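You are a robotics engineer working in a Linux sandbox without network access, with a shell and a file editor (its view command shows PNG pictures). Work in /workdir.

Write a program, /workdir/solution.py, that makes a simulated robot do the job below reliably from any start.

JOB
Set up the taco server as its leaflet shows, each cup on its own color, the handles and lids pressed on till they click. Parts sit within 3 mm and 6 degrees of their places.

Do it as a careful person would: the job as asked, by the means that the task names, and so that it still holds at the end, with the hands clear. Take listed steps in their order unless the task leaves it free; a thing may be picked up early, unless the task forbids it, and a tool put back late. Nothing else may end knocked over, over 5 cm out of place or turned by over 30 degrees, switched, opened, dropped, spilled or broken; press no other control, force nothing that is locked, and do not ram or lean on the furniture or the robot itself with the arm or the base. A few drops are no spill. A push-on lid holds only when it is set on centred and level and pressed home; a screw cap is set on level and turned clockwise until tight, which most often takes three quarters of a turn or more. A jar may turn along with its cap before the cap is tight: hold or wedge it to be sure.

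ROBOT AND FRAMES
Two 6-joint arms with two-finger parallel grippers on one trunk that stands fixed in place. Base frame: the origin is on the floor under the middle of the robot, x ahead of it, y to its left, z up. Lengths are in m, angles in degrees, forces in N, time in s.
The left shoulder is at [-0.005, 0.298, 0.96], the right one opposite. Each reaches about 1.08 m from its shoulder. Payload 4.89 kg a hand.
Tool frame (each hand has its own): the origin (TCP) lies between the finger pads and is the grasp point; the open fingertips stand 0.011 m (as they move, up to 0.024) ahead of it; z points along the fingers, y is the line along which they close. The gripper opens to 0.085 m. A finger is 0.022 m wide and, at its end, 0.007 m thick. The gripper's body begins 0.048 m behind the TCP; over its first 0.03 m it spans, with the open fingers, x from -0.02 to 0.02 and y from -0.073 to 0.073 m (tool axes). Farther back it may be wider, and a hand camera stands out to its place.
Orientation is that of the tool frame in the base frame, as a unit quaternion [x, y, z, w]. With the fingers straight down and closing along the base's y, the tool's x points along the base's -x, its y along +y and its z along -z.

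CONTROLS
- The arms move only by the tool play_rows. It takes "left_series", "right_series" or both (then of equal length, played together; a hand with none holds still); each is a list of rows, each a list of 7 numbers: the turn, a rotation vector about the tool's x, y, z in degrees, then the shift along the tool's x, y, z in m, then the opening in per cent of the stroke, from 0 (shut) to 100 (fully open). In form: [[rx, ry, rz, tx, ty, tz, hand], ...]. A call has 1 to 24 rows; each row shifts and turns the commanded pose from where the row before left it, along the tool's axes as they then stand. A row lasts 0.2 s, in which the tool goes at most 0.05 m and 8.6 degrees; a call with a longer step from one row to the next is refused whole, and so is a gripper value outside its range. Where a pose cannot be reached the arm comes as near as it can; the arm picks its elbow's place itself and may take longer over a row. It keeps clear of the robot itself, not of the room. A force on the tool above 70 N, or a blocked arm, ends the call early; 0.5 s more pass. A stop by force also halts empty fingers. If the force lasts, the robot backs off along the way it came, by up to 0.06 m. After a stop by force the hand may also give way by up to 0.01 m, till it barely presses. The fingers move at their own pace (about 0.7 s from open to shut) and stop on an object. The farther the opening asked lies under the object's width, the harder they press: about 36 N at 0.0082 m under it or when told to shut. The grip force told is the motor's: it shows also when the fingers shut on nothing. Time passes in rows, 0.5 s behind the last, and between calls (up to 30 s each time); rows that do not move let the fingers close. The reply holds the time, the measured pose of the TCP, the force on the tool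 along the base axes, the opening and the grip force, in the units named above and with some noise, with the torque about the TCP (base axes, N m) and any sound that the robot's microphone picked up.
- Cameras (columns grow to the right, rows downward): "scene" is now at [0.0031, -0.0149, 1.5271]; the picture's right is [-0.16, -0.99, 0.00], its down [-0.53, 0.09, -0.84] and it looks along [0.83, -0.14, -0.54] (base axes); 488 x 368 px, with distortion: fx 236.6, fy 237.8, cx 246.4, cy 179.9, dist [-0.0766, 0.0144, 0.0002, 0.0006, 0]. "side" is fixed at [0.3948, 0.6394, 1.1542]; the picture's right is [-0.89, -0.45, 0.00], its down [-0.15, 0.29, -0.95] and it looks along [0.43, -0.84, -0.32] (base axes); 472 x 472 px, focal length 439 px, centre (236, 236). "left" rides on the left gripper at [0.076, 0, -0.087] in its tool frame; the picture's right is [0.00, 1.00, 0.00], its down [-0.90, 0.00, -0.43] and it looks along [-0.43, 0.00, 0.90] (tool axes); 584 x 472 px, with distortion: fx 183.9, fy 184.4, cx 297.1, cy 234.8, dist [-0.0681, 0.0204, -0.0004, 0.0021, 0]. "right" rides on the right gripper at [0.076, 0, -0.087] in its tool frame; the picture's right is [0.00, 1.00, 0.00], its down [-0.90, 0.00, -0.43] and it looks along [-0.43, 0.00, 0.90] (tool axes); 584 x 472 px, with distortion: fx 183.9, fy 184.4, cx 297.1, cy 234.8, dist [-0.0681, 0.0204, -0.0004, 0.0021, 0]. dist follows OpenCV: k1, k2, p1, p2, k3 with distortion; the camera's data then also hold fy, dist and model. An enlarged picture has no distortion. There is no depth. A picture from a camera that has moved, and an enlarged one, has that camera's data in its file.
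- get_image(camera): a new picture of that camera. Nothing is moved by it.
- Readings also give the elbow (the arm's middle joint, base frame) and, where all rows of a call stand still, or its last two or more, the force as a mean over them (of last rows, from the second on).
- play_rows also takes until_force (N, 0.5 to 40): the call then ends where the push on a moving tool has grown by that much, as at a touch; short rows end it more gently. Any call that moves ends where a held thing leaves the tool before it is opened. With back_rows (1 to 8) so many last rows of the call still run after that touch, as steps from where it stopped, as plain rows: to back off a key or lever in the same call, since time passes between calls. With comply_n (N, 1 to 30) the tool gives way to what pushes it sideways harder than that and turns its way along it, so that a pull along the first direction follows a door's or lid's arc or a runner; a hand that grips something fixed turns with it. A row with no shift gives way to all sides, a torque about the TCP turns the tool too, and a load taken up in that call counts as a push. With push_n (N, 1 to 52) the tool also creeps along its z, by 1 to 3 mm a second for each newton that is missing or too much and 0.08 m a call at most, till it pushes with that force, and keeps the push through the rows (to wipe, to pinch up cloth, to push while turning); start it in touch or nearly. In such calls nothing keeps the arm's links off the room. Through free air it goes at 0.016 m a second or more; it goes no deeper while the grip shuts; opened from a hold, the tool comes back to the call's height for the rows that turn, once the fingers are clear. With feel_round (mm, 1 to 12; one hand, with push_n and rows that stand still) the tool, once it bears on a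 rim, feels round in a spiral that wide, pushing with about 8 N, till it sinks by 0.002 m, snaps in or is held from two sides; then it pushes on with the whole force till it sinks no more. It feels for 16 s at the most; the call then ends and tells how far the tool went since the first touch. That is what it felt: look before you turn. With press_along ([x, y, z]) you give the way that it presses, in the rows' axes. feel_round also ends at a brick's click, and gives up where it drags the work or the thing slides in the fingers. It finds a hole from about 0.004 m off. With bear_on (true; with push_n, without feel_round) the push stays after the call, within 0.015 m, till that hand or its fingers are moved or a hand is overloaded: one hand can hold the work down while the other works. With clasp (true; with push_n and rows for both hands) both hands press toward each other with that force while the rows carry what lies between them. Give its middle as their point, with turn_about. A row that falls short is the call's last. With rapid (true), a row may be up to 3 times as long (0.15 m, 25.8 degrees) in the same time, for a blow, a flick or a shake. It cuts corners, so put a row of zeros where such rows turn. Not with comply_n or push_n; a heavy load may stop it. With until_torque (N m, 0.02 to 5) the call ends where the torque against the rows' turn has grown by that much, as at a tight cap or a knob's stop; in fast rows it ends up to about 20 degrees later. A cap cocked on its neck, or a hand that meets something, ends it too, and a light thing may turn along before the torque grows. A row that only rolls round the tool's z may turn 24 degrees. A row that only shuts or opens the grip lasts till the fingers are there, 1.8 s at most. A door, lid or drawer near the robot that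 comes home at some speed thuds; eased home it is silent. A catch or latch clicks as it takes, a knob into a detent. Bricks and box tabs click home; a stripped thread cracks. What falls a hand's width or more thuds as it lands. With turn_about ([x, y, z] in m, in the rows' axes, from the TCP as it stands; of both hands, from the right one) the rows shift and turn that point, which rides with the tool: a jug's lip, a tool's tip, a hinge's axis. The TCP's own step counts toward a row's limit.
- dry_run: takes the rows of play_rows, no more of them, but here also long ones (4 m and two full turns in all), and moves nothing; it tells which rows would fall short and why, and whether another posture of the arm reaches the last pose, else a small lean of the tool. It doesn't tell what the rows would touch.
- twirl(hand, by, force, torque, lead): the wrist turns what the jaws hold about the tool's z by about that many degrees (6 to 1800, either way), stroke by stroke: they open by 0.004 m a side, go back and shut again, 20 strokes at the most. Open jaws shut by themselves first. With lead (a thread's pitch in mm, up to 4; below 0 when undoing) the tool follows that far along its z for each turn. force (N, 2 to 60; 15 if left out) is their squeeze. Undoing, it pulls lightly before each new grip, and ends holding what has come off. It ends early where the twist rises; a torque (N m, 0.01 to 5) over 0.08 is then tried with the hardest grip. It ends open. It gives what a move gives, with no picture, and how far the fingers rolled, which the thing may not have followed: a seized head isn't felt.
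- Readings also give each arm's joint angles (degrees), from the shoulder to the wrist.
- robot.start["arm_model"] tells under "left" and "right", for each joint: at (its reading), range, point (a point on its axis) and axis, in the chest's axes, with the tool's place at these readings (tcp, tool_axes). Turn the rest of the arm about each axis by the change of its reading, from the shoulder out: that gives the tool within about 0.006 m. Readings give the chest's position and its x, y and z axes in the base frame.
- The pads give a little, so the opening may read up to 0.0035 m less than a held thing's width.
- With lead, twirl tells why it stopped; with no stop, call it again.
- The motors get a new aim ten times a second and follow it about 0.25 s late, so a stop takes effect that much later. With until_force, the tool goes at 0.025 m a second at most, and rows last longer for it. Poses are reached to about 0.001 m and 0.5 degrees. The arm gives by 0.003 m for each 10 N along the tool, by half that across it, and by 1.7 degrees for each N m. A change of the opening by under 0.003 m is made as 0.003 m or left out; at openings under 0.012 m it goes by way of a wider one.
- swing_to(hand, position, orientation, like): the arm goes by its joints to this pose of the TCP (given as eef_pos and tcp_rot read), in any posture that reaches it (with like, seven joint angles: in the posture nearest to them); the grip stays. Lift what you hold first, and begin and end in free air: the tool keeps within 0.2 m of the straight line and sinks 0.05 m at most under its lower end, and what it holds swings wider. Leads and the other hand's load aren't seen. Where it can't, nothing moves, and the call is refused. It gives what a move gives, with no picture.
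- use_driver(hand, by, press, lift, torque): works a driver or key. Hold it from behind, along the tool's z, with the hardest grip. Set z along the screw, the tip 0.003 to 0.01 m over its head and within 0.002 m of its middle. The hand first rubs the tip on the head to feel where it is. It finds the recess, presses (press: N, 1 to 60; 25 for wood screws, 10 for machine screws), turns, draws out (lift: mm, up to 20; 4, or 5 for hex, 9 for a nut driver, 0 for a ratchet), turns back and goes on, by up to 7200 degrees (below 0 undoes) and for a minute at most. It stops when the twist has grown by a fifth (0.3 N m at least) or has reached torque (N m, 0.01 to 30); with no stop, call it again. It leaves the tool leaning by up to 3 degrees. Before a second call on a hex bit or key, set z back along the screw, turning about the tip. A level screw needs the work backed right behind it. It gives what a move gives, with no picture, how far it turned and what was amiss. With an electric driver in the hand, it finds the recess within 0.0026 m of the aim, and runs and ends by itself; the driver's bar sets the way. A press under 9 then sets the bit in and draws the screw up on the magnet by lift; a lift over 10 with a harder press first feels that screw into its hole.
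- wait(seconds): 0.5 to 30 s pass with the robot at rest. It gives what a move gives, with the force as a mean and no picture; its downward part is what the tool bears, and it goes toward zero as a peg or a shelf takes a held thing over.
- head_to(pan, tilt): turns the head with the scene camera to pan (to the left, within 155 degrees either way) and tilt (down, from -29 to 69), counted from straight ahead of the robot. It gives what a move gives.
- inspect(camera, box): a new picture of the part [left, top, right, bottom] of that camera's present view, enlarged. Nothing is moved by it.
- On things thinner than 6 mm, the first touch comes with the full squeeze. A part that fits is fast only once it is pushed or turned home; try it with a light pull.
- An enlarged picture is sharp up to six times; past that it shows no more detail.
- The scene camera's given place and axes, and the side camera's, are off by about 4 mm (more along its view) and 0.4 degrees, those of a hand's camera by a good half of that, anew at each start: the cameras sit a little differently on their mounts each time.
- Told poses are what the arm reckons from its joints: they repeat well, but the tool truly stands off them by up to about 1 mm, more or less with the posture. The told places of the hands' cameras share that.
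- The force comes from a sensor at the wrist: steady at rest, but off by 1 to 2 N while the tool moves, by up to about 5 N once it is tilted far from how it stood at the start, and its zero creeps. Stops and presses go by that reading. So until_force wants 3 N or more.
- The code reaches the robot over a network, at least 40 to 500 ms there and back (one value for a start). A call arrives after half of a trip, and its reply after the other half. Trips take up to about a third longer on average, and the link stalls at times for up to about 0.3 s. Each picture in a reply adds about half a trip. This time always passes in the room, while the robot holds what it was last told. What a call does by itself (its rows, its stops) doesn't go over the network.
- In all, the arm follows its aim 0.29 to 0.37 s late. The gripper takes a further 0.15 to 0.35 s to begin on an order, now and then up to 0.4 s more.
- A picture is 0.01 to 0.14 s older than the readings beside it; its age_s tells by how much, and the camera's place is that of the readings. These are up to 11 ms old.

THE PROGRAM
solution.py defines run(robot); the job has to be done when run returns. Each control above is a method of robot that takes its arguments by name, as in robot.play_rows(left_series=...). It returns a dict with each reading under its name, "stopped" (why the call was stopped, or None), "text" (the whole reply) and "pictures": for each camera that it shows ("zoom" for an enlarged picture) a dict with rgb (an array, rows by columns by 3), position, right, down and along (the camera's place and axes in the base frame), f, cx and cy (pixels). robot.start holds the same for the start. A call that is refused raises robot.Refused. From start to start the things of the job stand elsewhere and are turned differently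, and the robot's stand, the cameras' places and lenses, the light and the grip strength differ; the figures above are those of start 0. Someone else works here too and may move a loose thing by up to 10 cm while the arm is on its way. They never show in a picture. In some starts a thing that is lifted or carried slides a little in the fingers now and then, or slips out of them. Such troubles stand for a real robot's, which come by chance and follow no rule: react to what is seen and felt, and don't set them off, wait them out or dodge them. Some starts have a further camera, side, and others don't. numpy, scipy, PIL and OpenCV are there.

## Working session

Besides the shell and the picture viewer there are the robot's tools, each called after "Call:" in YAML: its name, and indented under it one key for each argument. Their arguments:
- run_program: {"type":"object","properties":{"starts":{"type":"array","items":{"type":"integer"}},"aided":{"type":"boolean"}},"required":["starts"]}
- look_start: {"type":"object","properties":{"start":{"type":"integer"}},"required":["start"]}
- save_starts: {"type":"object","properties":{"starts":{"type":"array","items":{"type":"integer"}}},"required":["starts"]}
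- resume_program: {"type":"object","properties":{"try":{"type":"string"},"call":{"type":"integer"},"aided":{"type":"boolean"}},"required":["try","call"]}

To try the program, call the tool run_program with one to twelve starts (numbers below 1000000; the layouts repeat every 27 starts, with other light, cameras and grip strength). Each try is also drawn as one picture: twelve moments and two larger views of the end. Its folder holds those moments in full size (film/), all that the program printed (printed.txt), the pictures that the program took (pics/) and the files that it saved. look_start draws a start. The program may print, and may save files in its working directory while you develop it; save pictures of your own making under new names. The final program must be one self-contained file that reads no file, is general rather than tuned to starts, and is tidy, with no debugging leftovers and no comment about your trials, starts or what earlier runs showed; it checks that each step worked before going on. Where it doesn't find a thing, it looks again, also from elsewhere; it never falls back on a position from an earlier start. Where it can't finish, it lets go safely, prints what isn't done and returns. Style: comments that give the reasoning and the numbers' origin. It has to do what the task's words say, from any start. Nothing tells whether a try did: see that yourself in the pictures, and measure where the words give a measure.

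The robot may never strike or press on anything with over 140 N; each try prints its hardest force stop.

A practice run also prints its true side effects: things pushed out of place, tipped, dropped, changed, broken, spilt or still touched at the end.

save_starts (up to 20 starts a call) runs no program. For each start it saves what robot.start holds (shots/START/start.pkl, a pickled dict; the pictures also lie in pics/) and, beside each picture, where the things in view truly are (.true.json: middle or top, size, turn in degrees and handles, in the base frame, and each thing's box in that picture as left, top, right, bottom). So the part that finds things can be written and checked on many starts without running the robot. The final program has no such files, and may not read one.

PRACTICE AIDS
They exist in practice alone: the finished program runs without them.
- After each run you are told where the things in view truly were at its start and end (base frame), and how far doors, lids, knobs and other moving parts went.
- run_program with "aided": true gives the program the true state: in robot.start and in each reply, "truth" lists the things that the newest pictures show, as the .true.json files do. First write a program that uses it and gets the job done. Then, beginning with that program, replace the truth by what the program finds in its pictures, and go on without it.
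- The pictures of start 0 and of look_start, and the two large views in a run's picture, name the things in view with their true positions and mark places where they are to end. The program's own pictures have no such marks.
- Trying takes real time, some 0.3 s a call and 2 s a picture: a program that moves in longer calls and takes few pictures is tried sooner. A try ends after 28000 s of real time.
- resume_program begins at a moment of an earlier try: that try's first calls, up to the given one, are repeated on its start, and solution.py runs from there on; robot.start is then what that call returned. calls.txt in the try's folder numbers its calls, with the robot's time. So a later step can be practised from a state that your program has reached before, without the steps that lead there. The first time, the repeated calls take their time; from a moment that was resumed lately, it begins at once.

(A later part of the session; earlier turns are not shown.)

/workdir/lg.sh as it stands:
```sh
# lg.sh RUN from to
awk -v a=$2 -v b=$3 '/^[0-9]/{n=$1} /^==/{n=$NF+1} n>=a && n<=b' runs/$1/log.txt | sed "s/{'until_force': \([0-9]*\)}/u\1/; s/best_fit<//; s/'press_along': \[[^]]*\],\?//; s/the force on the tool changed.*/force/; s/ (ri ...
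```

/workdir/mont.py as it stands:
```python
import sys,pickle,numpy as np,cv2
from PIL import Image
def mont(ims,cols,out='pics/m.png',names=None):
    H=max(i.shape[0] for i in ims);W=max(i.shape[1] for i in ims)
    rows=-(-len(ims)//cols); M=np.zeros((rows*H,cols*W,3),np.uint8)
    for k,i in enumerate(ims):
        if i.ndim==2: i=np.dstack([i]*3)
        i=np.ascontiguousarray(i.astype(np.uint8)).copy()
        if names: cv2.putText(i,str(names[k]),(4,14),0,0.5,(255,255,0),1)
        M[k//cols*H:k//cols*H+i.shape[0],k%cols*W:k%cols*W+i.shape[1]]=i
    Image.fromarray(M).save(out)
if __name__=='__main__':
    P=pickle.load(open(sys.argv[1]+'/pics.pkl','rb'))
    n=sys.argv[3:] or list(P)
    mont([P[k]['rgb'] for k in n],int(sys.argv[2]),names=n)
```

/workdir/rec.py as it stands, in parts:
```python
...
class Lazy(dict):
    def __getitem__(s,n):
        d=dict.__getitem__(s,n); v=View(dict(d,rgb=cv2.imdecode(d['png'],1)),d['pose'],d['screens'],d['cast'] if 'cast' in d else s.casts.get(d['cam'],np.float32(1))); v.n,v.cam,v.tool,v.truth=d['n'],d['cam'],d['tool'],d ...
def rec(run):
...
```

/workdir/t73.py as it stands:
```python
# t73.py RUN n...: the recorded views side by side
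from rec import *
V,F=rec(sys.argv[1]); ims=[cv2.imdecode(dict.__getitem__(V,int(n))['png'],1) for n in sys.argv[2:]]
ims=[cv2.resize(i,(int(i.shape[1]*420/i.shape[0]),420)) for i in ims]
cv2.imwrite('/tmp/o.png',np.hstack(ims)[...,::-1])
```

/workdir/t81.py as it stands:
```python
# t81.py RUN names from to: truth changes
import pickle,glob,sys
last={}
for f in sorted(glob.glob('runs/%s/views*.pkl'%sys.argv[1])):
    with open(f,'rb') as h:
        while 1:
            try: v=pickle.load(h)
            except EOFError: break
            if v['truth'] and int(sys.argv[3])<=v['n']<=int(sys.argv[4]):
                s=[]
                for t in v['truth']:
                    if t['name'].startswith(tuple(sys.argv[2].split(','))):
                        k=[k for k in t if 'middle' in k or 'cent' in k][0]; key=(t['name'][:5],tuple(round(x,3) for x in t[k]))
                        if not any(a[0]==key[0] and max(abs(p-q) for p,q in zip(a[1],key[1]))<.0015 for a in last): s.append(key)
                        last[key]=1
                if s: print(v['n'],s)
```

```bash
cd /workdir && python3 t73.py 041_start99 876 878 880 && cp /tmp/o.png /tmp/a.png && python3 t73.py 041_start97 1139 1141 1143 && python3 -c "
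import cv2,numpy as np
a,b=cv2.imread('/tmp/a.png'),cv2.imread('/tmp/o.png'); w=min(a.shape[1],b.shape[1]); cv2.imwrite('/tmp/o.png',cv2.resize(np.vstack([a[:,:w],b[:,:w]]),None,fx=.7,fy=.7))"; cat src/b_shapes.py
```

```text
# --------------------------------------------------------------------------
# The kit, in millimetres, as measured on the parts
# --------------------------------------------------------------------------

# The base's frame lies in the middle of its top: x runs toward the cups' end,
# y toward the green well.
BASE_HALF = (162, 100)
BASE_THICK = 20
SLOTS_X = (-112, -68, -24, 20)
WELL_X, WELL_DEPTH = 76, 9
WELLS_Y = {'white': -64, 'red': 0, 'green': 64}
SPOON_X, SPOON_DEPTH = 120, 15
HANDLE_X, HANDLE_LEG, HANDLE_BAR, HANDLE_PIN = 148, 32, 34, 12
ROD_Y, ROD_Z = 69, 26
ROD_SHAFT, ROD_KNOB = 146, 16
CUP_HEIGHT = 38
LID_SKIRT, LID_TOP, LID_KNOB_TOP = 6, 8, 21
SHELL_HEIGHT = 55
STAND_HEIGHT = 14  # of the stand that the dividers come in
# The board that the rod, the handles and the spoons come on, from the middle of its top.
BOARD_THICK = 18
BOARD_ROD, BOARD_HANDLES, BOARD_SPOONS, BOARD_ROW = (75, -22, 8), (-105, -5), (70, 105, 140), 18


class Shape:
    """The wire model of a part.

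    Each edge sample has a centre, a tangent and a radius: it stands for one side
    of a tube's outline, or, with radius 0, for a sharp edge. It shows if one or
    both of its two faces do, or, with 'only', if just so many do: a faint edge
    shows only against the background. 'darker' tells its darker side, if any.
    """

    def __init__(self, name, round_about=None):
        self.name = name
        self.round_about = round_about  # the index of its axis, if it is round
        self.samples = []
        self.patches = {}  # colour: points that have it; a search starts from the very first
        self.upturned = {}  # colour: what it looks like when the part lies upside down
        self.solids = []   # (low corner, high corner) of boxes that cover the part
        self.flesh = []    # points on it and in it
        self.rests = []    # the poses in which it is laid out over the table top; bare table last
        self.tumbles = []  # further poses in which it may come to rest after a fall
        self.alike = [np.eye(4)]  # turns that leave the part as it is
        self.twins = [np.eye(4)]  # turns that only a close look tells apart
        self.spins = []           # wrong turns in which it fits its place all the same
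        self.elbow_room = 6 * MM  # a second sighting within this is the same part
        self.squeeze = 10 * MM    # how far under its width the jaws are sent: the full force
        self.brittle = False
        self.give = 0.0           # how far it rocks aside, without harm, in its place
        if round_about is not None:  # an odd number of turns, so that opposite grips fall in between
            self.alike = turn(np.eye(3)[round_about], np.arange(25) * 360 / 25)

    def edge(self, path, radius=0.0, faces=(0, 0), only=0, darker=0):
        path = np.asarray(path, float)
        middle = (path[1:] + path[:-1]) / 2
        faces = [np.broadcast_to(face, middle.shape) for face in faces]
        traits = np.broadcast_to([radius * MM, only, darker], middle.shape)
        self.samples.append(np.hstack([middle * MM, unit(np.diff(path, axis=0)), *faces, traits]))

    def tube(self, path, radius, dark=False):
        for side in (1, -1):
            self.edge(path, side * radius, darker=-side * dark)
        for start, end in zip(path, path[1:]):
            hoop = swing(turn_onto(Z, end - start), circle(0 * Z, radius, int(10 + 2 * radius)))
            self.flesh.extend(line(start, end, 2)[:, None] + hoop)

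    def ring(self, centre, radius, count, axis=Z, hole=False, taper=0.0, **traits):
        """The rim of a round face that looks along axis, or of a hole in such a face."""
        path = circle(centre, radius, count, axis)
        outward = unit(path[1:] + path[:-1] - 2 * np.asarray(centre))
        self.edge(path, faces=(axis, axis if hole else outward + taper * axis), **traits)

    def polygon(self, corners, counts, **traits):
        for start, end, count in zip(corners, corners[1:] + corners[:1], counts):
            self.edge(line(start, end, count), **traits)

    def block(self, low, high, counts):
        """The twelve edges of a box, with so many samples along each axis."""
        for along in range(3):
            a, b = (along + 1) % 3, (along + 2) % 3
            for side_a, side_b in itertools.product((-1, 1), repeat=2):
                ends = np.array([low, high], float)
                ends[:, a] = (high if side_a > 0 else low)[a]
                ends[:, b] = (high if side_b > 0 else low)[b]
                self.edge(line(*ends, counts[along]),
                          faces=(side_a * np.eye(3)[a], side_b * np.eye(3)[b]))

    def patch(self, colour, points):
        self.patches[colour] = np.vstack([*self.patches.get(colour, ()), np.multiply(points, MM)])

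    def solid(self, low, high):
        self.solids.append(np.array([low, high], float) * MM)

    def slab(self, low, high):
        """A box that the part fills to the corners."""
        self.solid(low, high)
        self.flesh.append(filling(low, high, 3))

    def drum(self, radii, heights):
        """A round piece of the part, about its z."""
        for (radius, z), share in itertools.product(zip(radii, heights), (1, 0.85, 0.6, 0.3)):
            self.flesh.append(circle(z * Z, share * radius, int(90 * share ** 2)))

    def rest(self, height, axis=Z, degrees=0, fallen=False):
        (self.tumbles if fallen else self.rests).append(shift(Z * height * MM) @ turn(axis, degrees))

    @cached_property
    def wire(self):
        return np.vstack(self.samples)

    @cached_property
    def body(self):
        """Points that fill the part."""
        return np.vstack([self.wire[self.wire[:, 12] == 0, :3], *[points * MM for points in self.flesh]])

    @cached_property
    def blinds(self):
        """Poses and boxes that hide the part's own edges: its solids' cores, as it may be round."""
        return [(np.eye(4), [box.mean(0) + (box - box.mean(0)) * 0.68 for box in self.solids])]

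    @cached_property
    def bounds(self):
        corners = np.vstack(self.solids)
        return np.array([corners.min(0), corners.max(0)])

    @cached_property
    def middle(self):
        return self.bounds.mean(0)

    @cached_property
    def radius(self):
        return norm(self.wire[:, :3] - self.middle).max()

    @cached_property
    def plain_rests(self):
        """Its rests that need no holder."""
        return [rest for rest in self.rests[-1:] + self.tumbles
                if carry(rest, self.body)[:, 2].min() < 2 * MM]

    def grounded(self, pose, floor):
        """The pose raised or lowered till the part touches a floor of that height."""
        return shift((floor - carry(pose, self.body)[:, 2].min()) * Z) @ pose

    def toppled(self, pose, floor):
        """The pose tipped into the nearest rest on such a floor."""
        ups = [(rest @ alike)[2, :3] for rest in self.plain_rests for alike in self.alike]
        up, middle = max(swing(pose, np.array(ups)), key=lambda up: up[2]), carry(pose, self.middle)
        return self.grounded(shift(middle) @ turn_onto(up, Z) @ shift(-middle) @ pose, floor)


def line(start, end, count):
    return np.linspace(start, end, count + 1)


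def filling(low, high, step):
    return lattice(*[np.linspace(a, b, int((b - a) / step) + 2) for a, b in zip(low, high)])


def circle(centre, radius, count, axis=Z):
    first = np.roll(np.abs(axis), 1) * radius
    return centre + swing(turn(axis, np.linspace(0, 360, count + 1)), first)


def base_shape():
    shape = Shape('base')
    low, high = (-BASE_HALF[0], -BASE_HALF[1], -BASE_THICK), (*BASE_HALF, 0)
    shape.block(low, high, (24, 16, 1))
    shape.slab(low, high)
    shape.rest(BASE_THICK)
    for x in SLOTS_X:
        corners = [(x + 3.2, -55, 0), (x + 3.2, 55, 0), (x - 3.2, 55, 0), (x - 3.2, -55, 0)]
        shape.polygon(corners, (9, 1, 9, 1), darker=1)
    for colour in ('red', 'green', 'white'):
        y = WELLS_Y[colour]
        shape.ring((WELL_X, y, 0), 24.5, 16, hole=True)
        shape.ring((SPOON_X, y, 0), 4.3, 8, hole=True, darker=1)
        shape.patch(colour, circle((WELL_X, y, -WELL_DEPTH / 2), 13, 6)[1:])
    for x, y in lattice((-HANDLE_X, HANDLE_X), (-HANDLE_LEG, HANDLE_LEG)):
        shape.ring((x, y, 0), 4.1, 8, hole=True, darker=1)
    return shape


def divider_shape():
    """The origin lies where the plate stands on the base; the hole is at +y."""
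    shape = Shape('divider')
    shape.block((-3, -78, 0), (3, 78, 42), (4, 20, 8))
    shape.slab((-3, -78, 0), (3, 78, 42))
    shape.slab((-3, -55, -10), (3, 55, 0))
    for side in (1, -1):
        shape.ring((3 * side, ROD_Y, ROD_Z), 3.8, 10, side * X, hole=True)
        shape.polygon([(2.7 * side, y, z) for y, z in ((55, 0), (55, -9.6), (-55, -9.6), (-55, 0))],
                      (2, 10, 2), faces=(side * X, side * X))
    shape.patch('wood', [(0, y, 40) for y in (0, 72, -72, 25, -25, 50, -50)])
    shape.patch('wood', [(0, y, 6) for y in (0, 70, -70)])
    shape.twins.append(turn(Z, 180))
    shape.rest(STAND_HEIGHT)
    for degrees in (90, -90):
        shape.rest(3, Y, degrees, fallen=True)
    return shape


def rack_shape():
    """The base with its dividers, which still show when other parts hide most of it."""
    shape = base_shape()
    for x in SLOTS_X:
        shape.block((x - 3, -78, -3), (x + 3, 78, 42), (1, 10, 4))
    shape.samples = [rows[(rows[:, 2] > 0) | (i < len(BASE.samples))]
                     for i, rows in enumerate(shape.samples)]
    return shape


def rod_shape():
    """The origin lies where the shaft leaves the knob; the tip points along -x."""
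    shape = Shape('tie rod', round_about=0)
    shape.tube(line((3 - ROD_SHAFT, 0, 0), (-6, 0, 0), 22), 3)
    shape.tube(line((1, 0, 0), (ROD_KNOB - 1, 0, 0), 6), 8, dark=True)
    shape.ring((ROD_KNOB, 0, 0), 7.7, 20, X, only=1)
    shape.ring((0, 0, 0), 7.9, 20, -X, only=1)
    shape.ring((-ROD_SHAFT, 0, 0), 1, 6, -X, only=1, taper=0.7)
    shape.solid((-ROD_SHAFT, -3, -3), (0, 3, 3))
    shape.solid((0, -8, -8), (ROD_KNOB, 8, 8))
    shape.patch('black', [(9, 0, 0), (9, 4, 0), (9, -4, 0), (13, 0, 0), (5, 0, 0)])
    shape.patch('steel', line((-20, 0, 0), (-140, 0, 0), 6))
    shape.rest(BOARD_THICK + BOARD_ROD[2])
    shape.rest(8, -Y, 2)
    return shape


def handle_shape():
    """The origin lies between the collars' undersides; the bar runs along y."""
    shape = Shape('handle')
    shape.alike.append(turn(Z, 180))
    shape.tube(line((0, -20, HANDLE_BAR), (0, 20, HANDLE_BAR), 8), 4.9)
    shape.solid((-5, -32, 29), (5, 32, 39))
    shape.patch('black', (0, 0, HANDLE_BAR))
    bend = np.radians(np.linspace(0, 90, 5))
    for side in (1, -1):
        y = side * HANDLE_LEG
        shape.tube(line((0, y, 6), (0, y, 22), 4), 4.9)
        shape.tube(np.c_[0 * bend, side * (20 + 12 * np.cos(bend)), 22 + 12 * np.sin(bend)], 4.9)
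        shape.tube(line((0, y, -10), (0, y, -2), 2), 3.8)
        shape.ring((0, y, 0), 7.5, 12, -Z, only=1)
        shape.solid((-5, y - 5, 3), (5, y + 5, 32))
        shape.solid((-7, y - 7, 0), (7, y + 7, 3))
        shape.solid((-4, y - 4, -HANDLE_PIN), (4, y + 4, 0))
        shape.flesh.append(circle((0, y, -HANDLE_PIN), 3, 8))
        shape.patch('black', [(0, y, 4), (0, y, 18), (0, side * 28, 30), (0, side * 15, HANDLE_BAR)])
    shape.patch('not black', [(0, 0, 12), (0, 0, 50), (0, 48, 20), (0, -48, 20)])
    shape.rest(BOARD_THICK)
    shape.rest(HANDLE_PIN)
    shape.rest(7.5, Y, 94.4)
    return shape


def cup_shape(colour):
    shape = Shape(colour + ' cup', round_about=2)
    shape.ring((0, 0, CUP_HEIGHT), 27, 36)
    shape.ring((0, 0, CUP_HEIGHT), 24, 18, hole=True)
    shape.ring((0, 0, 1), 23.6, 28, -Z, taper=0.2)
    shape.tube(line((0, 0, 28), (0, 0, 37), 2), 27)
    shape.solid((-24, -24, 0), (24, 24, CUP_HEIGHT))
    heights = np.arange(0, CUP_HEIGHT, 2)
    shape.drum(np.minimum(23.6 + heights / 8, 27), heights)
    shape.patch(colour, [(0, 0, 35), *circle((0, 0, 36), 19, 8)[1:]])
    shape.squeeze = 4.5 * MM
    shape.rest(0)
    shape.rest(23.4, Y, 83, fallen=True)
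    shape.rest(CUP_HEIGHT, Y, 180, fallen=True)
    return shape


def lid_shape():
    """The lid is clear: both sides of its skirt show."""
    shape = Shape('lid', round_about=2)
    shape.ring((0, 0, 7.5), 30, 32, only=1)
    for radius in (30, 28.5):
        shape.ring((0, 0, 0), radius, 20, -Z, only=1)
    shape.ring((0, 0, LID_KNOB_TOP), 8, 20, only=1, darker=1, taper=0.3)
    shape.ring((0, 0, LID_TOP), 8.1, 20, -Z, only=1, darker=-1)
    shape.tube(line((0, 0, 10), (0, 0, 19), 3), 8.6, dark=True)
    shape.solid((-26, -26, 0), (26, 26, LID_TOP))
    shape.solid((-8, -8, LID_TOP), (8, 8, LID_KNOB_TOP))
    shape.drum([30] * 4, range(0, LID_TOP, 2))
    shape.patch('black', [(0, 0, 16), *circle((0, 0, 16), 5, 4)[1:]])
    shape.patch('not black', circle((0, 0, LID_TOP), 24, 5)[1:])
    shape.rest(0)
    shape.rest(LID_KNOB_TOP, Y, 180, fallen=True)
    shape.rest(22.2, Y, 149.5, fallen=True)  # on its knob and its rim
    shape.rest(26, Y, 60, fallen=True)       # leaning; left alone like that, it falls right way up
    shape.upturned = {'black': 'grey'}
    return shape


def spoon_shape():
    """The origin lies at the stem's end; the bowl is hollow toward -y."""
    shape = Shape('spoon')
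    shape.tube(line((0, 0, 2), (0, 0, 14), 2), 4)
    shape.tube(line((0, 0, 16), (0, 0, 60), 12), 4)
    shape.ring((0, 0, 0.5), 3.7, 6, -Z, only=1)
    around = np.radians(np.linspace(-60, 240, 25))
    shape.edge(np.c_[11 * np.cos(around), 0 * around - 2, 78 + 15.4 * np.sin(around)])
    shape.solid((-4, -4, 0), (4, 4, 64))
    shape.solid((-11, -2.2, 64), (11, 2.2, 93))
    for y, share in lattice((-2.2, 0, 2.2), (1, 0.75, 0.5, 0.25)):
        shape.flesh.append(circle(0 * Y, share, int(60 * share), Y) * (11, 0, 15.4) + (0, y, 78))
    shape.patch('wood', [(0, 0, 78), (7, 0, 78), (-7, 0, 78), (0, 0, 88), (0, 0, 55), (0, 0, 30)])
    shape.twins.append(turn(Z, 180))
    shape.spins = turn(Z, np.arange(30, 360, 30))
    shape.rest(BOARD_THICK - SPOON_DEPTH)
    shape.rest(4, X, -90)
    shape.rest(4, X, 90, fallen=True)
    return shape


def shell_rim(angles, inset=0):
    """A disc, folded round a radius of 9.3 till its walls lean out by 10.5 degrees."""
    across, along = 60 * np.sin(np.radians(angles)), 61.3 * np.cos(np.radians(angles))
    bend = np.minimum(np.abs(across) / 9.3, np.radians(79.5))
    wall, radius = np.abs(across) - 9.3 * bend, 9.3 - inset
    return np.c_[np.sign(across) * (radius * np.sin(bend) + wall * np.cos(bend)), along,
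                 10 - radius * np.cos(bend) + wall * np.sin(bend)]


def shell_shape():
    """The origin lies under the middle of the fold, which runs along y."""
    shape = Shape('shell')
    shape.alike.append(turn(Z, 180))
    shape.edge(shell_rim(np.linspace(0, 360, 73)))
    walls = []
    for side in (1, -1):
        shape.edge(shell_rim(side * np.linspace(40, 140, 15), inset=2.2))
        flanks = swing(turn(Y, (12, -12)), -side * X)
        shape.edge(line((0, -54, 10), (0, 54, 10), 14), side * 10.1, flanks, only=2)  # the fold
        walls.append(shift(10 * MM * Z) @ turn(Y, side * 10.5) @ shift(side * 8.2 * MM * X))
    rim = carry(inv(walls[0]), shell_rim(np.linspace(14, 82, 12)) * MM) - MM
    shape.blinds = [(wall, [[(-0.1 * MM, -y, -6 * MM), (0.1 * MM, y, z)] for _, y, z in rim])
                    for wall in walls]
    shape.twins += [a @ inv(b) for a, b in (walls, walls[::-1])]  # one wall taken for the other
    shape.solid((-12, -60, 0), (12, 60, 25))
    shape.solid((-16, -45, 25), (16, 45, 44))
    shape.solid((-17, -25, 44), (17, 25, SHELL_HEIGHT))
    shape.patch('corn', [(0, 0, 25), (0, 50, 10), (0, -50, 10), (11, 0, 42), (-11, 0, 42),
                         (0, 28, 20), (0, -28, 20)])
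    rim = shell_rim(np.linspace(-90, 90, 91))
    shape.flesh.extend(np.linspace(rim, rim * (1, -1, 1), 31))
    shape.brittle, shape.give = True, 1.2 * MM
    shape.rest(8)  # in its rack
    shape.rest(0)
    shape.rest(7.5, Y, 79.5, fallen=True)
    return shape


def board_shape():
    shape = Shape('board')
    shape.block((-160, -35, -BOARD_THICK), (160, 35, 0), (24, 10, 1))
    shape.slab((-160, -35, -BOARD_THICK), (160, 35, 0))
    for x in (-45, 45):
        shape.solid((x - 6, -29, 0), (x + 6, -15, 8.5))  # the rod's rests
    for x, leg in lattice(BOARD_HANDLES, (-HANDLE_LEG, HANDLE_LEG)):
        shape.ring((x + leg, BOARD_ROW, 0), 4.3, 10, hole=True, darker=1)
    for x in BOARD_SPOONS:
        shape.ring((x, BOARD_ROW, 0), 4.3, 10, hole=True, darker=1)
    shape.patch('wood', [(x, -5, 0) for x in (0, -150, 150, -100, 100, -50, 50)])
    shape.twins.append(turn(Z, 180))
    shape.rest(BOARD_THICK)
    return shape


def leaflet_shape():
    """An A3 sheet that leans back. It is only there to be kept clear of."""
    shape = Shape('leaflet')
    shape.polygon([(0, -210, 0), (0, 210, 0), (0, 210, 297), (0, -210, 297)], (28, 20, 28, 20),
                  faces=(-X, -X))
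    shape.solid((-5, -210, 0), (10, 210, 297))
    shape.patch('not table', lattice([0], (0, -195, 195), (15, 70, 150)))
    shape.patch('table', lattice([-15], (-230, 230), (0, 50)))
    shape.rest(0, Y, 30)
    shape.elbow_room = 0.1 * X
    return shape


def edge_shape():
    """A stretch of the table's front edge; x runs into the table."""
    shape = Shape('edge of the table')
    shape.edge(line((0, -400, 0), (0, 400, 0), 80))
    shape.solid((0, -400, -2), (2, 400, 0))
    return shape


BASE, DIVIDER, ROD, HANDLE = base_shape(), divider_shape(), rod_shape(), handle_shape()
LID, SPOON, SHELL = lid_shape(), spoon_shape(), shell_shape()
RACK, BOARD, LEAFLET, EDGE = rack_shape(), board_shape(), leaflet_shape(), edge_shape()
CUPS = {colour: cup_shape(colour) for colour in WELLS_Y}
ON_THE_BOARD = {
    ROD: shift(np.array([BOARD_ROD]) * MM),
    HANDLE: shift(lattice(BOARD_HANDLES, [BOARD_ROW], [0]) * MM) @ turn(Z, 90),
    SPOON: shift(lattice(BOARD_SPOONS, [BOARD_ROW], [-SPOON_DEPTH]) * MM),
}

Traceback (most recent call last):
  File "/workdir/t73.py", line 3, in <module>
    V,F=rec(sys.argv[1]); ims=[cv2.imdecode(dict.__getitem__(V,int(n))['png'],1) for n in sys.argv[2:]]
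                                            ~~~~~~~~~~~~~~~~^^^^^^^^^^
KeyError: 876
```

View /tmp/o.png

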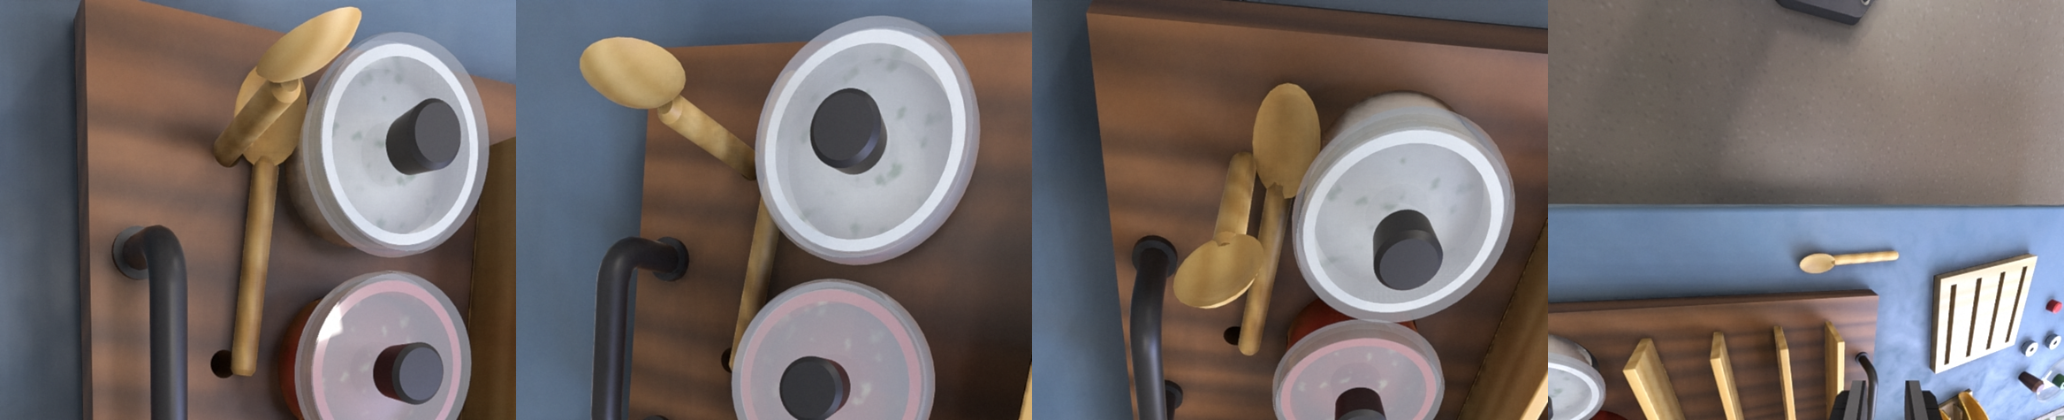

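```bash
cd /workdir && cat > t73.py <<'E'
# t73.py RUN:n ...: the 3 views at or before call n, one row each
from rec import *
rows=[]
for a in sys.argv[1:]:
    run,n=a.split(':'); V,F=rec(run); ks=[k for k in sorted(V) if k<=int(n)][-3:]; print(run,ks)
    rows.append(np.hstack([cv2.resize(cv2.imdecode(dict.__getitem__(V,k)['png'],1),(400,320)) for k in ks]))
cv2.imwrite('/tmp/o.png',np.vstack(rows)[...,::-1])
E
python3 t73.py 041_start99:879 041_start97:1141
```

```text
041_start99 [875, 877, 879]
041_start97 [1137, 1139, 1141]
```

View /tmp/o.png

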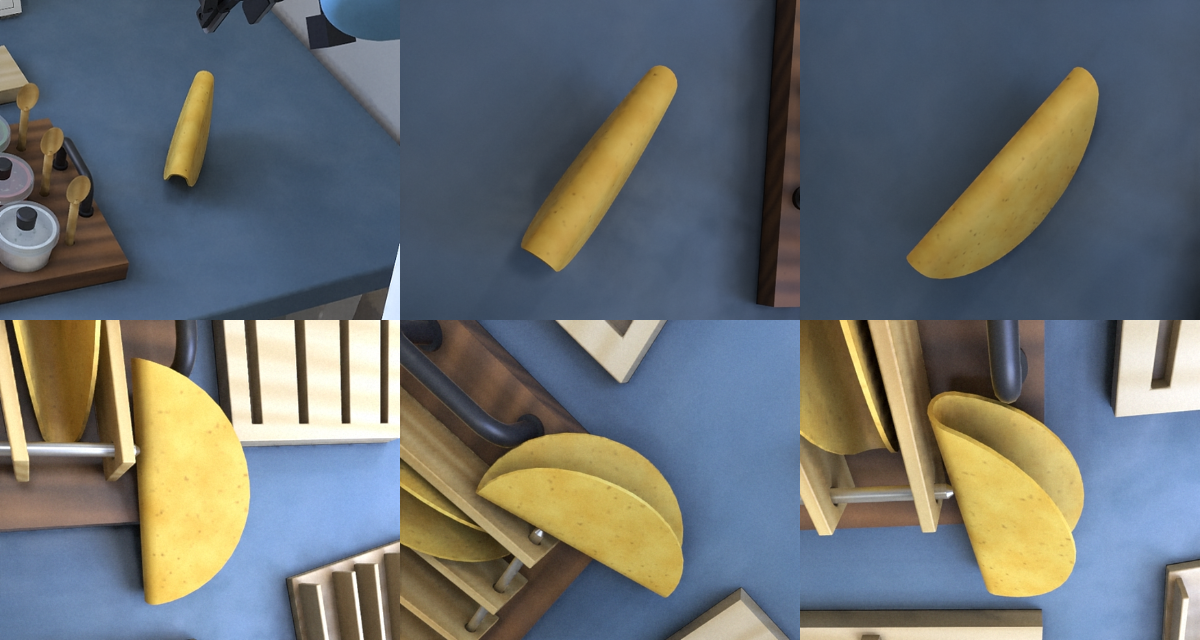

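```bash
cd /workdir && grep -h -B1 "misfit lid" runs/03[789]_*/log.txt | grep -A1 is_home | grep -v "^--" | paste - - | sed 's/fit lid is_home<check//' | awk '{$1=$1};1' | cut -c1-120 | head -50; bash lg.sh 041_start99 540 578 | cut -c1-130 | grep -v "fit base"
```

```text
fit lid best_fit<is_home 0.77 [53, 56] [-0.1 0. -0.4 0.3 0.5 -0. ] misfit lid [-0.3 -0.2 1.6] 0.2
fit lid best_fit<is_home 0.79 [57, 56] [-0.7 -0. -0. 0.1 0.1 -0. ] misfit lid [0.5 0. 1.5] 0.2
fit lid best_fit<is_home 0.83 [48, 50] [-0.6 0.3 0.2 0.3 0.4 -0. ] misfit lid [-0. 0.3 1.3] 0.1
fit lid best_fit<is_home 0.72 [57, 53] [-0. 0.5 -0.6 -0.1 -0. -0. ] misfit lid [0.2 0.2 1.5] 0.1
fit lid best_fit<is_home 0.76 [54, 55] [ 0.4 -0.1 -0.3 -0. 0.4 -0. ] misfit lid [-0.1 0.1 1.7] 0.2
fit lid best_fit<is_home 0.71 [52, 54] [-0.2 -0.1 -0.4 0.1 0.8 0. ] misfit lid [ 0.3 -0.1 1.7] 0.2
fit lid best_fit<is_home 0.74 [54, 53] [ 0.4 0.2 -0.4 -0. -0.2 0. ] misfit lid [-0.6 0.8 1.4] 0.1
fit lid best_fit<is_home 0.81 [52, 52] [ 0.2 0.1 0.1 -0. -0. -0. ] misfit lid [-0.1 0.5 1.3] 0.2
fit lid best_fit<is_home 0.80 [49, 52] [-0.1 0.1 0.3 0. 0.7 -0. ] misfit lid [0.1 0.5 1.1] 0.1
fit lid best_fit<is_home 0.64 [58, 30] [-0.7 -0.3 0.2 -0.2 -0.6 0. ] misfit lid [0.5 0.6 1.3] 0.1
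fit lid best_fit<is_home 0.80 [53, 53] [0.2 0.1 0.3 0.1 0.2 0. ] misfit lid [-0. 0. 1.2] 0.4
fit lid best_fit<is_home 0.80 [50, 52] [-0. -0.2 0.1 -0.1 0.8 -0. ] misfit lid [-0. 0.9 1.4] 0.0
fit lid best_fit<is_home 0.71 [56, 55] [ 0.5 -0. -0.2 -0. -0.1 0. ] misfit lid [-0.4 -0.3 1.5] 0.0
fit lid best_fit<is_home 0.79 [51, 52] [-0.3 0.2 0.1 0.2 0.4 -0. ] misfit lid [ 0.2 -0.2 1.4] 0.1
fit lid best_fit<is_home 0.80 [51, 53] [ 0.1 -0.5 0.4 0.1 0.5 -0. ] misfit lid [0.4 0.2 1.4] 0.1
fit lid best_fit<is_home 0.71 [54, 53] [ 0.2 -0.7 -0.3 -0.1 0.1 0. ] misfit lid [-0.2 -0. 1.8] 0.3
fit lid best_fit<is_home 0.80 [51, 52] [ 0. -0.3 0.7 0.2 0.5 -0. ] misfit lid [0.3 0.4 0.9] 0.2
fit lid best_fit<is_home 0.75 [53, 57] [-0.1 -0.3 0. -0.1 0.7 0. ] misfit lid [ 0.5 -0. 1.3] 0.1
fit lid best_fit<is_home 0.81 [56, 50] [-0.1 0.2 0.4 -0.2 0. 0. ] misfit lid [-0.4 0.5 1.4] 0.3
fit lid best_fit<is_home 0.83 [49, 51] [-0.1 0.3 0.4 0.1 0.6 -0. ] misfit lid [0.3 0.4 1.5] 0.2
fit lid best_fit<is_home 0.80 [52, 51] [-0.4 -0.1 0.1 0. 0.7 0. ] misfit lid [0.5 0. 1.3] 0.1
fit lid best_fit<is_home 0.66 [56, 38] [ 0.1 0.1 0.2 0.1 -0.4 0. ] misfit lid [0. 0.5 1.6] 0.1
fit lid best_fit<is_home 0.81 [56, 51] [0.1 0.1 0.2 0. 0.2 0. ] misfit lid [0.3 0.5 1.5] 0.1
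fit lid best_fit<is_home 0.78 [53, 54] [-0.4 -0.1 0.3 0.1 0.6 -0. ] misfit lid [-0. 0.7 1.6] 0.1
fit lid best_fit<is_home 0.76 [55, 53] [-0.3 0.3 -0.6 0.2 -0. -0. ] misfit lid [0.1 0.1 1.8] 0.3
fit lid best_fit<is_home 0.80 [53, 51] [ 0.3 -0.1 -0.1 -0. 0. -0. ] misfit lid [-0.4 0.1 1.7] 0.1
fit lid best_fit<is_home 0.76 [53, 54] [-0.2 0. 0.7 -0. 0.6 -0. ] misfit lid [-0.1 0.2 1.5] 0.2
fit lid best_fit<is_home 0.72 [57, 53] [ 0.1 -0.4 -0.3 -0. 0. 0. ] misfit lid [ 0.3 -0.1 1.7] 0.2
fit lid best_fit<is_home 0.81 [53, 51] [ 0.4 0. 0.1 -0.3 -0.2 -0. ] misfit lid [-0.3 0.4 1.2] 0.2
fit lid best_fit<is_home 0.82 [47, 53] [ 0.3 0. -0.2 0.1 0.6 -0. ] misfit lid [-0. 0.3 1.4] 0.1
fit lid best_fit<is_home 0.79 [57, 51] [-0.2 0. 0.1 -0.2 -0.3 -0. ] misfit lid [-0.2 -0.5 1.6] 0.1
fit lid best_fit<is_home 0.83 [51, 52] [-0. 0.1 -0.3 -0.1 -0.1 -0. ] misfit lid [-0. -0.1 1.7] 0.1
fit lid best_fit<is_home 0.80 [51, 55] [-0.1 -0.1 0. 0.1 0.5 0. ] misfit lid [0. 0.6 1.5] 0.2
fit lid best_fit<is_home 0.71 [58, 55] [-0.2 -0.1 -0.2 -0.1 -0.1 0. ] misfit lid [ 0.7 -0.1 1.6] 0.1
fit lid best_fit<is_home 0.77 [53, 57] [-0.8 -0.4 0.4 0.2 0.5 -0. ] misfit lid [ 0. -0.4 1.5] 0.3
fit lid best_fit<is_home 0.71 [50, 54] [-0.2 -0.2 0.2 0.2 0.7 0. ] misfit lid [0.3 0.4 1.4] 0.1
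fit lid best_fit<is_home 0.75 [56, 55] [ 0.1 -0.2 0.1 0.1 0.1 -0. ] misfit lid [ 0.1 -0.2 1.4] 0.2
fit lid best_fit<is_home 0.80 [52, 56] [-0.2 -0.6 0.2 0. 0.8 -0. ] misfit lid [ 0.1 -0.1 1.4] 0.2
fit lid best_fit<is_home 0.79 [47, 56] [ 0. -0.1 0.5 0.3 0.4 -0. ] misfit lid [0.5 0.4 1.3] 0.2
fit lid best_fit<is_home 0.75 [56, 57] [-0.2 0.1 0.3 0.3 0.4 0. ] misfit lid [-0.3 0.6 1.2] 0.1
fit lid best_fit<is_home 0.82 [52, 54] [-0.3 -0.1 0.1 0.2 0.3 -0. ] misfit lid [-0. 0.5 1.6] 0.2
fit lid best_fit<is_home 0.80 [51, 53] [-0.2 0.1 0.5 0.1 0.5 0. ] misfit lid [0.4 0. 1.5] 0.3
fit lid best_fit<is_home 0.73 [56, 54] [-0.3 -0. 0.1 0.1 -0. 0. ] misfit lid [-0.1 0.5 1.4] 0.2
fit lid best_fit<is_home 0.80 [52, 55] [ 0.1 -0.1 0.4 0.2 0.2 -0. ] misfit lid [0.4 0.1 1.3] 0.3
fit lid best_fit<is_home 0.74 [49, 52] [ 0.2 -0. -0.2 0. 0.8 -0. ] misfit lid [-0.5 0.5 1.6] 0.2
540 r 4 19.2 [.9468, -.4011, .8861] F [-.1, .5, .6] w .0161 .1 
541 r 4 19.2 u10 [.9468, -.401, .8367] F [.4, -.1, .9] w .0161 .1 
542 r 1 .0 [.9468, -.401, .8367] F [.6, -.3, .9] w .0041 31.5 
543 r 5 .0 [.9468, -.4009, .8617] F [.0, .0, -.2] w .0041 31.0 
544 r 14 .0 [.7413, -.4388, .8654] F [.2, .3, .6] w .0041 31.1 
 fit spoon sight .72 [21, 30] [ 1.1 -.6 0. -.1 -.4 -0. ]
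 fit spoon sight .78 [21, 30] [ 1.6 -.5 .1 -0. -.7 -0. ]
547 r 2 .0 [.7415, -.4386, .859] F [.2, .3, .5] w .0041 31.0 
548 r 8 .0 u6 [.742, -.4387, .8499] F [1.2, .5, 1.3] w .0041 3.7 stopped in row 6: force
549 r 5 .0 {'push_n': 14, 'feel_round': 3} [.7416, -.4356, .8481] F [.0, -2.3, 8.2] w .0041 31.5 [.52, .0, 8.37]
 to go 9.8
550 r 2 .0 [.7405, -.4378, .8617] F [.8, 1.1, -.7] w .0041 31.7 
 fit spoon sight .76 [18, 30] [ 1.2 .4 0. 0. -.4 -0. ]
 fit spoon sight .84 [19, 30] [ 1.9 .5 .7 0. -1. -0. ]
553 r 2 .0 [.7422, -.4387, .8574] F [.0, .5, .5] w .0041 31.1 
554 r 8 .0 u6 [.743, -.4389, .8481] F [.4, .0, 1.4] w .0041 31.0 stopped in row 7: force
555 r 5 .0 {'push_n': 14, 'feel_round': 3} [.7458, -.4375, .846] F [-1.4, 1.5, 6.8] w .0043 31.3 [-.55, .22, 8.27]
 to go 8.4
556 r 2 .0 [.7404, -.4394, .8615] F [.6, -.1, .0] w .0041 31.0 
 fit spoon sight .84 [19, 30] [ 0. 0. 0. 0. -0. 0.]
 fit spoon sight .82 [19, 30] [ .1 .1 1.1 0. -0. 0. ]
559 r 2 .0 [.7421, -.4384, .8575] F [-.6, -.9, 1.4] w .0041 3.8 
560 r 8 .0 u6 [.7421, -.4374, .8461] F [.2, -.1, 1.7] w .0041 31.3 stopped in row 7: force
561 r 5 .0 {'push_n': 14, 'feel_round': 3} [.7453, -.4364, .844] F [-1.3, 1.4, 7.2] w .0043 31.2 [-.6, .01, 8.4]
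 to go 6.4
562 r 3 .0 [.7412, -.4389, .8614] F [-.1, .7, .1] w .0041 31.5 
 fit spoon sight .86 [19, 30] [ .3 -.4 0. -0. -.1 -0. ]
 fit spoon sight .86 [19, 30] [ .6 -.4 .1 -0. -.5 -0. ]
565 r 2 .0 [.7409, -.4379, .8572] F [.2, -.4, 1.0] w .0041 31.1 
566 r 8 .0 u6 [.7411, -.4381, .8441] F [.1, .8, 1.2] w .0041 3.7 stopped in row 8: force
567 r 5 .0 {'push_n': 14, 'feel_round': 3} [.7432, -.4368, .8421] F [-1.7, 1.8, 9.3] w .0043 31.7 [-.21, .07, 8.38]
 to go 4.6
568 r 3 .0 [.7411, -.4389, .8604] F [.1, -.2, .2] w .0041 3.8 
 fit spoon sight .87 [19, 30] [ .6 -.3 0. -0. -.2 -0. ]
 fit spoon sight .85 [17, 30] [ 1. -.3 .7 -0. -.6 -0. ]
571 r 2 .0 [.7402, -.4387, .8576] F [.3, .0, .7] w .0041 3.6 
572 r 8 .0 u6 [.7405, -.4389, .8421] F [.0, .5, 1.9] w .0041 31.8 stopped in row 8: force
573 r 5 .0 {'push_n': 14, 'feel_round': 3} [.743, -.4375, .8406] F [-2.3, .3, 9.3] w .0043 31.4 [.11, .13, 8.47]
 to go 3.1
574 r 3 .0 [.7408, -.4385, .8602] F [-.5, .0, .2] w .0041 31.3 
 fit spoon sight .86 [18, 30] [ .3 .5 0. 0. -.2 0. ]
 fit spoon sight .93 [18, 31] [ .8 .5 -3.1 0. -.8 -0. ]
577 r 2 .0 [.7419, -.4388, .8681] F [-.1, .6, .2] w .0041 31.0 
!! Trying again: the spoon does not go into its place.
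578 r 4 .0 [.7419, -.4388, .868] F [.0, .4, .0] w .0041 31.1 
```

```bash
cd /workdir && bash lg.sh 041_start99 536 547 | cut -c1-130; bash lg.sh 041_start99 603 617 | cut -c1-130; python3 t81.py 041_start99 "dip,taco se" 500 640;  python3 t73.py 041_start99:552 041_start99:615
```

```text
== spoon 537
>> spoon tilt 0 at [ .947 -.401 .79 ] seat(r w4 t0>0 c7) 1s
 misfit spoon [-0. -0. -0.] .0
538 r 13 23.9 [.9468, -.4012, .8859] F [.0, .1, .5] w .0199 .0 
 fit spoon look .63 [42] [-0. .3 0. .1 -0. -0. ]
 fit spoon look .66 [42] [-0. .9 0. .6 -.1 -.5]
540 r 4 19.2 [.9468, -.4011, .8861] F [-.1, .5, .6] w .0161 .1 
541 r 4 19.2 u10 [.9468, -.401, .8367] F [.4, -.1, .9] w .0161 .1 
542 r 1 .0 [.9468, -.401, .8367] F [.6, -.3, .9] w .0041 31.5 
543 r 5 .0 [.9468, -.4009, .8617] F [.0, .0, -.2] w .0041 31.0 
544 r 14 .0 [.7413, -.4388, .8654] F [.2, .3, .6] w .0041 31.1 
 fit base views_on_base .91 [22] [ .2 -0. 0. 0. -0. -0. ]
 fit base views_on_base .91 [22] [ .3 -0. -0. -0. -0. -0. ]
 fit base align<views_on_base .73 [140] [-.4 .4 .3 0. 0. -0. ]
 fit spoon sight .72 [21, 30] [ 1.1 -.6 0. -.1 -.4 -0. ]
 fit spoon sight .78 [21, 30] [ 1.6 -.5 .1 -0. -.7 -0. ]
547 r 2 .0 [.7415, -.4386, .859] F [.2, .3, .5] w .0041 31.0 
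== spoon 603
 misfit spoon [-49.8 203.4 -1.8] 2.8
>> spoon tilt 1 at [ .948 -.401 .79 ] seat(r w4 t1>0 c21) 1s
 misfit spoon [-0. 0. 0.] .0
604 r 19 23.9 [.9467, -.4004, .8864] F [-.3, -.6, .9] w .0199 .1 
 fit spoon look .88 [42] [ 0. -.2 0. -0. 0. 0. ]
 fit spoon look .90 [42] [ .1 -.2 0. 0. .1 .3]
606 r 4 19.2 [.9467, -.4004, .8864] F [-.2, -.3, 1.0] w .0161 .1 
607 r 4 19.2 u10 [.9469, -.4003, .8369] F [.1, -.1, .3] w .0161 .2 
608 r 1 .0 [.9469, -.4003, .8369] F [.1, .1, .2] w .0041 31.2 
609 r 5 .0 [.9471, -.4003, .8614] F [-.1, -.1, .2] w .0041 31.5 
610 r 14 .0 [.7421, -.439, .8662] F [-.3, .2, .9] w .0041 31.3 
 fit base views_on_base .81 [53] [-0. -.5 -.1 -0. 0. -0. ]
 fit base views_on_base .82 [53] [-0. -.6 -.1 -0. 0. -0. ]
 fit base align<views_on_base .77 [140] [-.1 .4 .4 0. 0. -0. ]
 fit spoon sight .91 [24, 31] [ .1 .1 0. 0. -0. 0. ]
 fit spoon sight .92 [24, 31] [ .1 .1 .1 0. -0. 0. ]
613 r 2 .0 [.7414, -.439, .8587] F [-.2, .3, .6] w .0041 31.5 
614 r 8 .0 u6 [.7413, -.4388, .8385] F [.4, .2, .9] w .0041 31.2 
 to go -.4
615 r 1 19.2 [.7413, -.4388, .8386] F [.1, .3, .6] w .0161 .1 
616 r 7 19.2 [.7415, -.4389, .8888] F [-.3, -.2, .4] w .0161 .0 
 fit base views_on_base .88 [57] [ .2 -.2 -0. -0. 0. -0. ]
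 fit base views_on_base .88 [57] [ .2 -.2 -0. -0. 0. -0. ]
 fit base align<views_on_base .73 [123] [-.2 .5 .4 0. 0. -0. ]
 fit spoon is_home .80 [42, 48] [ .1 .2 -.4 .3 .1 0. ]
 fit spoon is_home .83 [42, 48] [-.1 .5 -.8 .6 .3 .4]
 misfit spoon [ .4 .1 -.7] .4
502 [('taco ', (0.748, -0.319, 0.75)), ('dip s', (0.948, -0.4, 0.79)), ('dip s', (0.948, -0.435, 0.79)), ('dip s', (0.948, -0.47, 0.79))]
530 [('dip s', (0.679, -0.435, 0.818))]
536 [('dip s', (0.678, -0.435, 0.791))]
545 [('dip s', (0.741, -0.439, 0.806))]
551 [('dip s', (0.741, -0.438, 0.804))]
563 [('dip s', (0.742, -0.439, 0.808))]
575 [('dip s', (0.742, -0.439, 0.811))]
611 [('dip s', (0.742, -0.438, 0.819))]
617 [('dip s', (0.742, -0.438, 0.791))]
627 [('dip s', (0.805, -0.442, 0.815))]
634 [('dip s', (0.806, -0.442, 0.791))]
041_start99 [546, 551, 552]
041_start99 [605, 611, 612]
```

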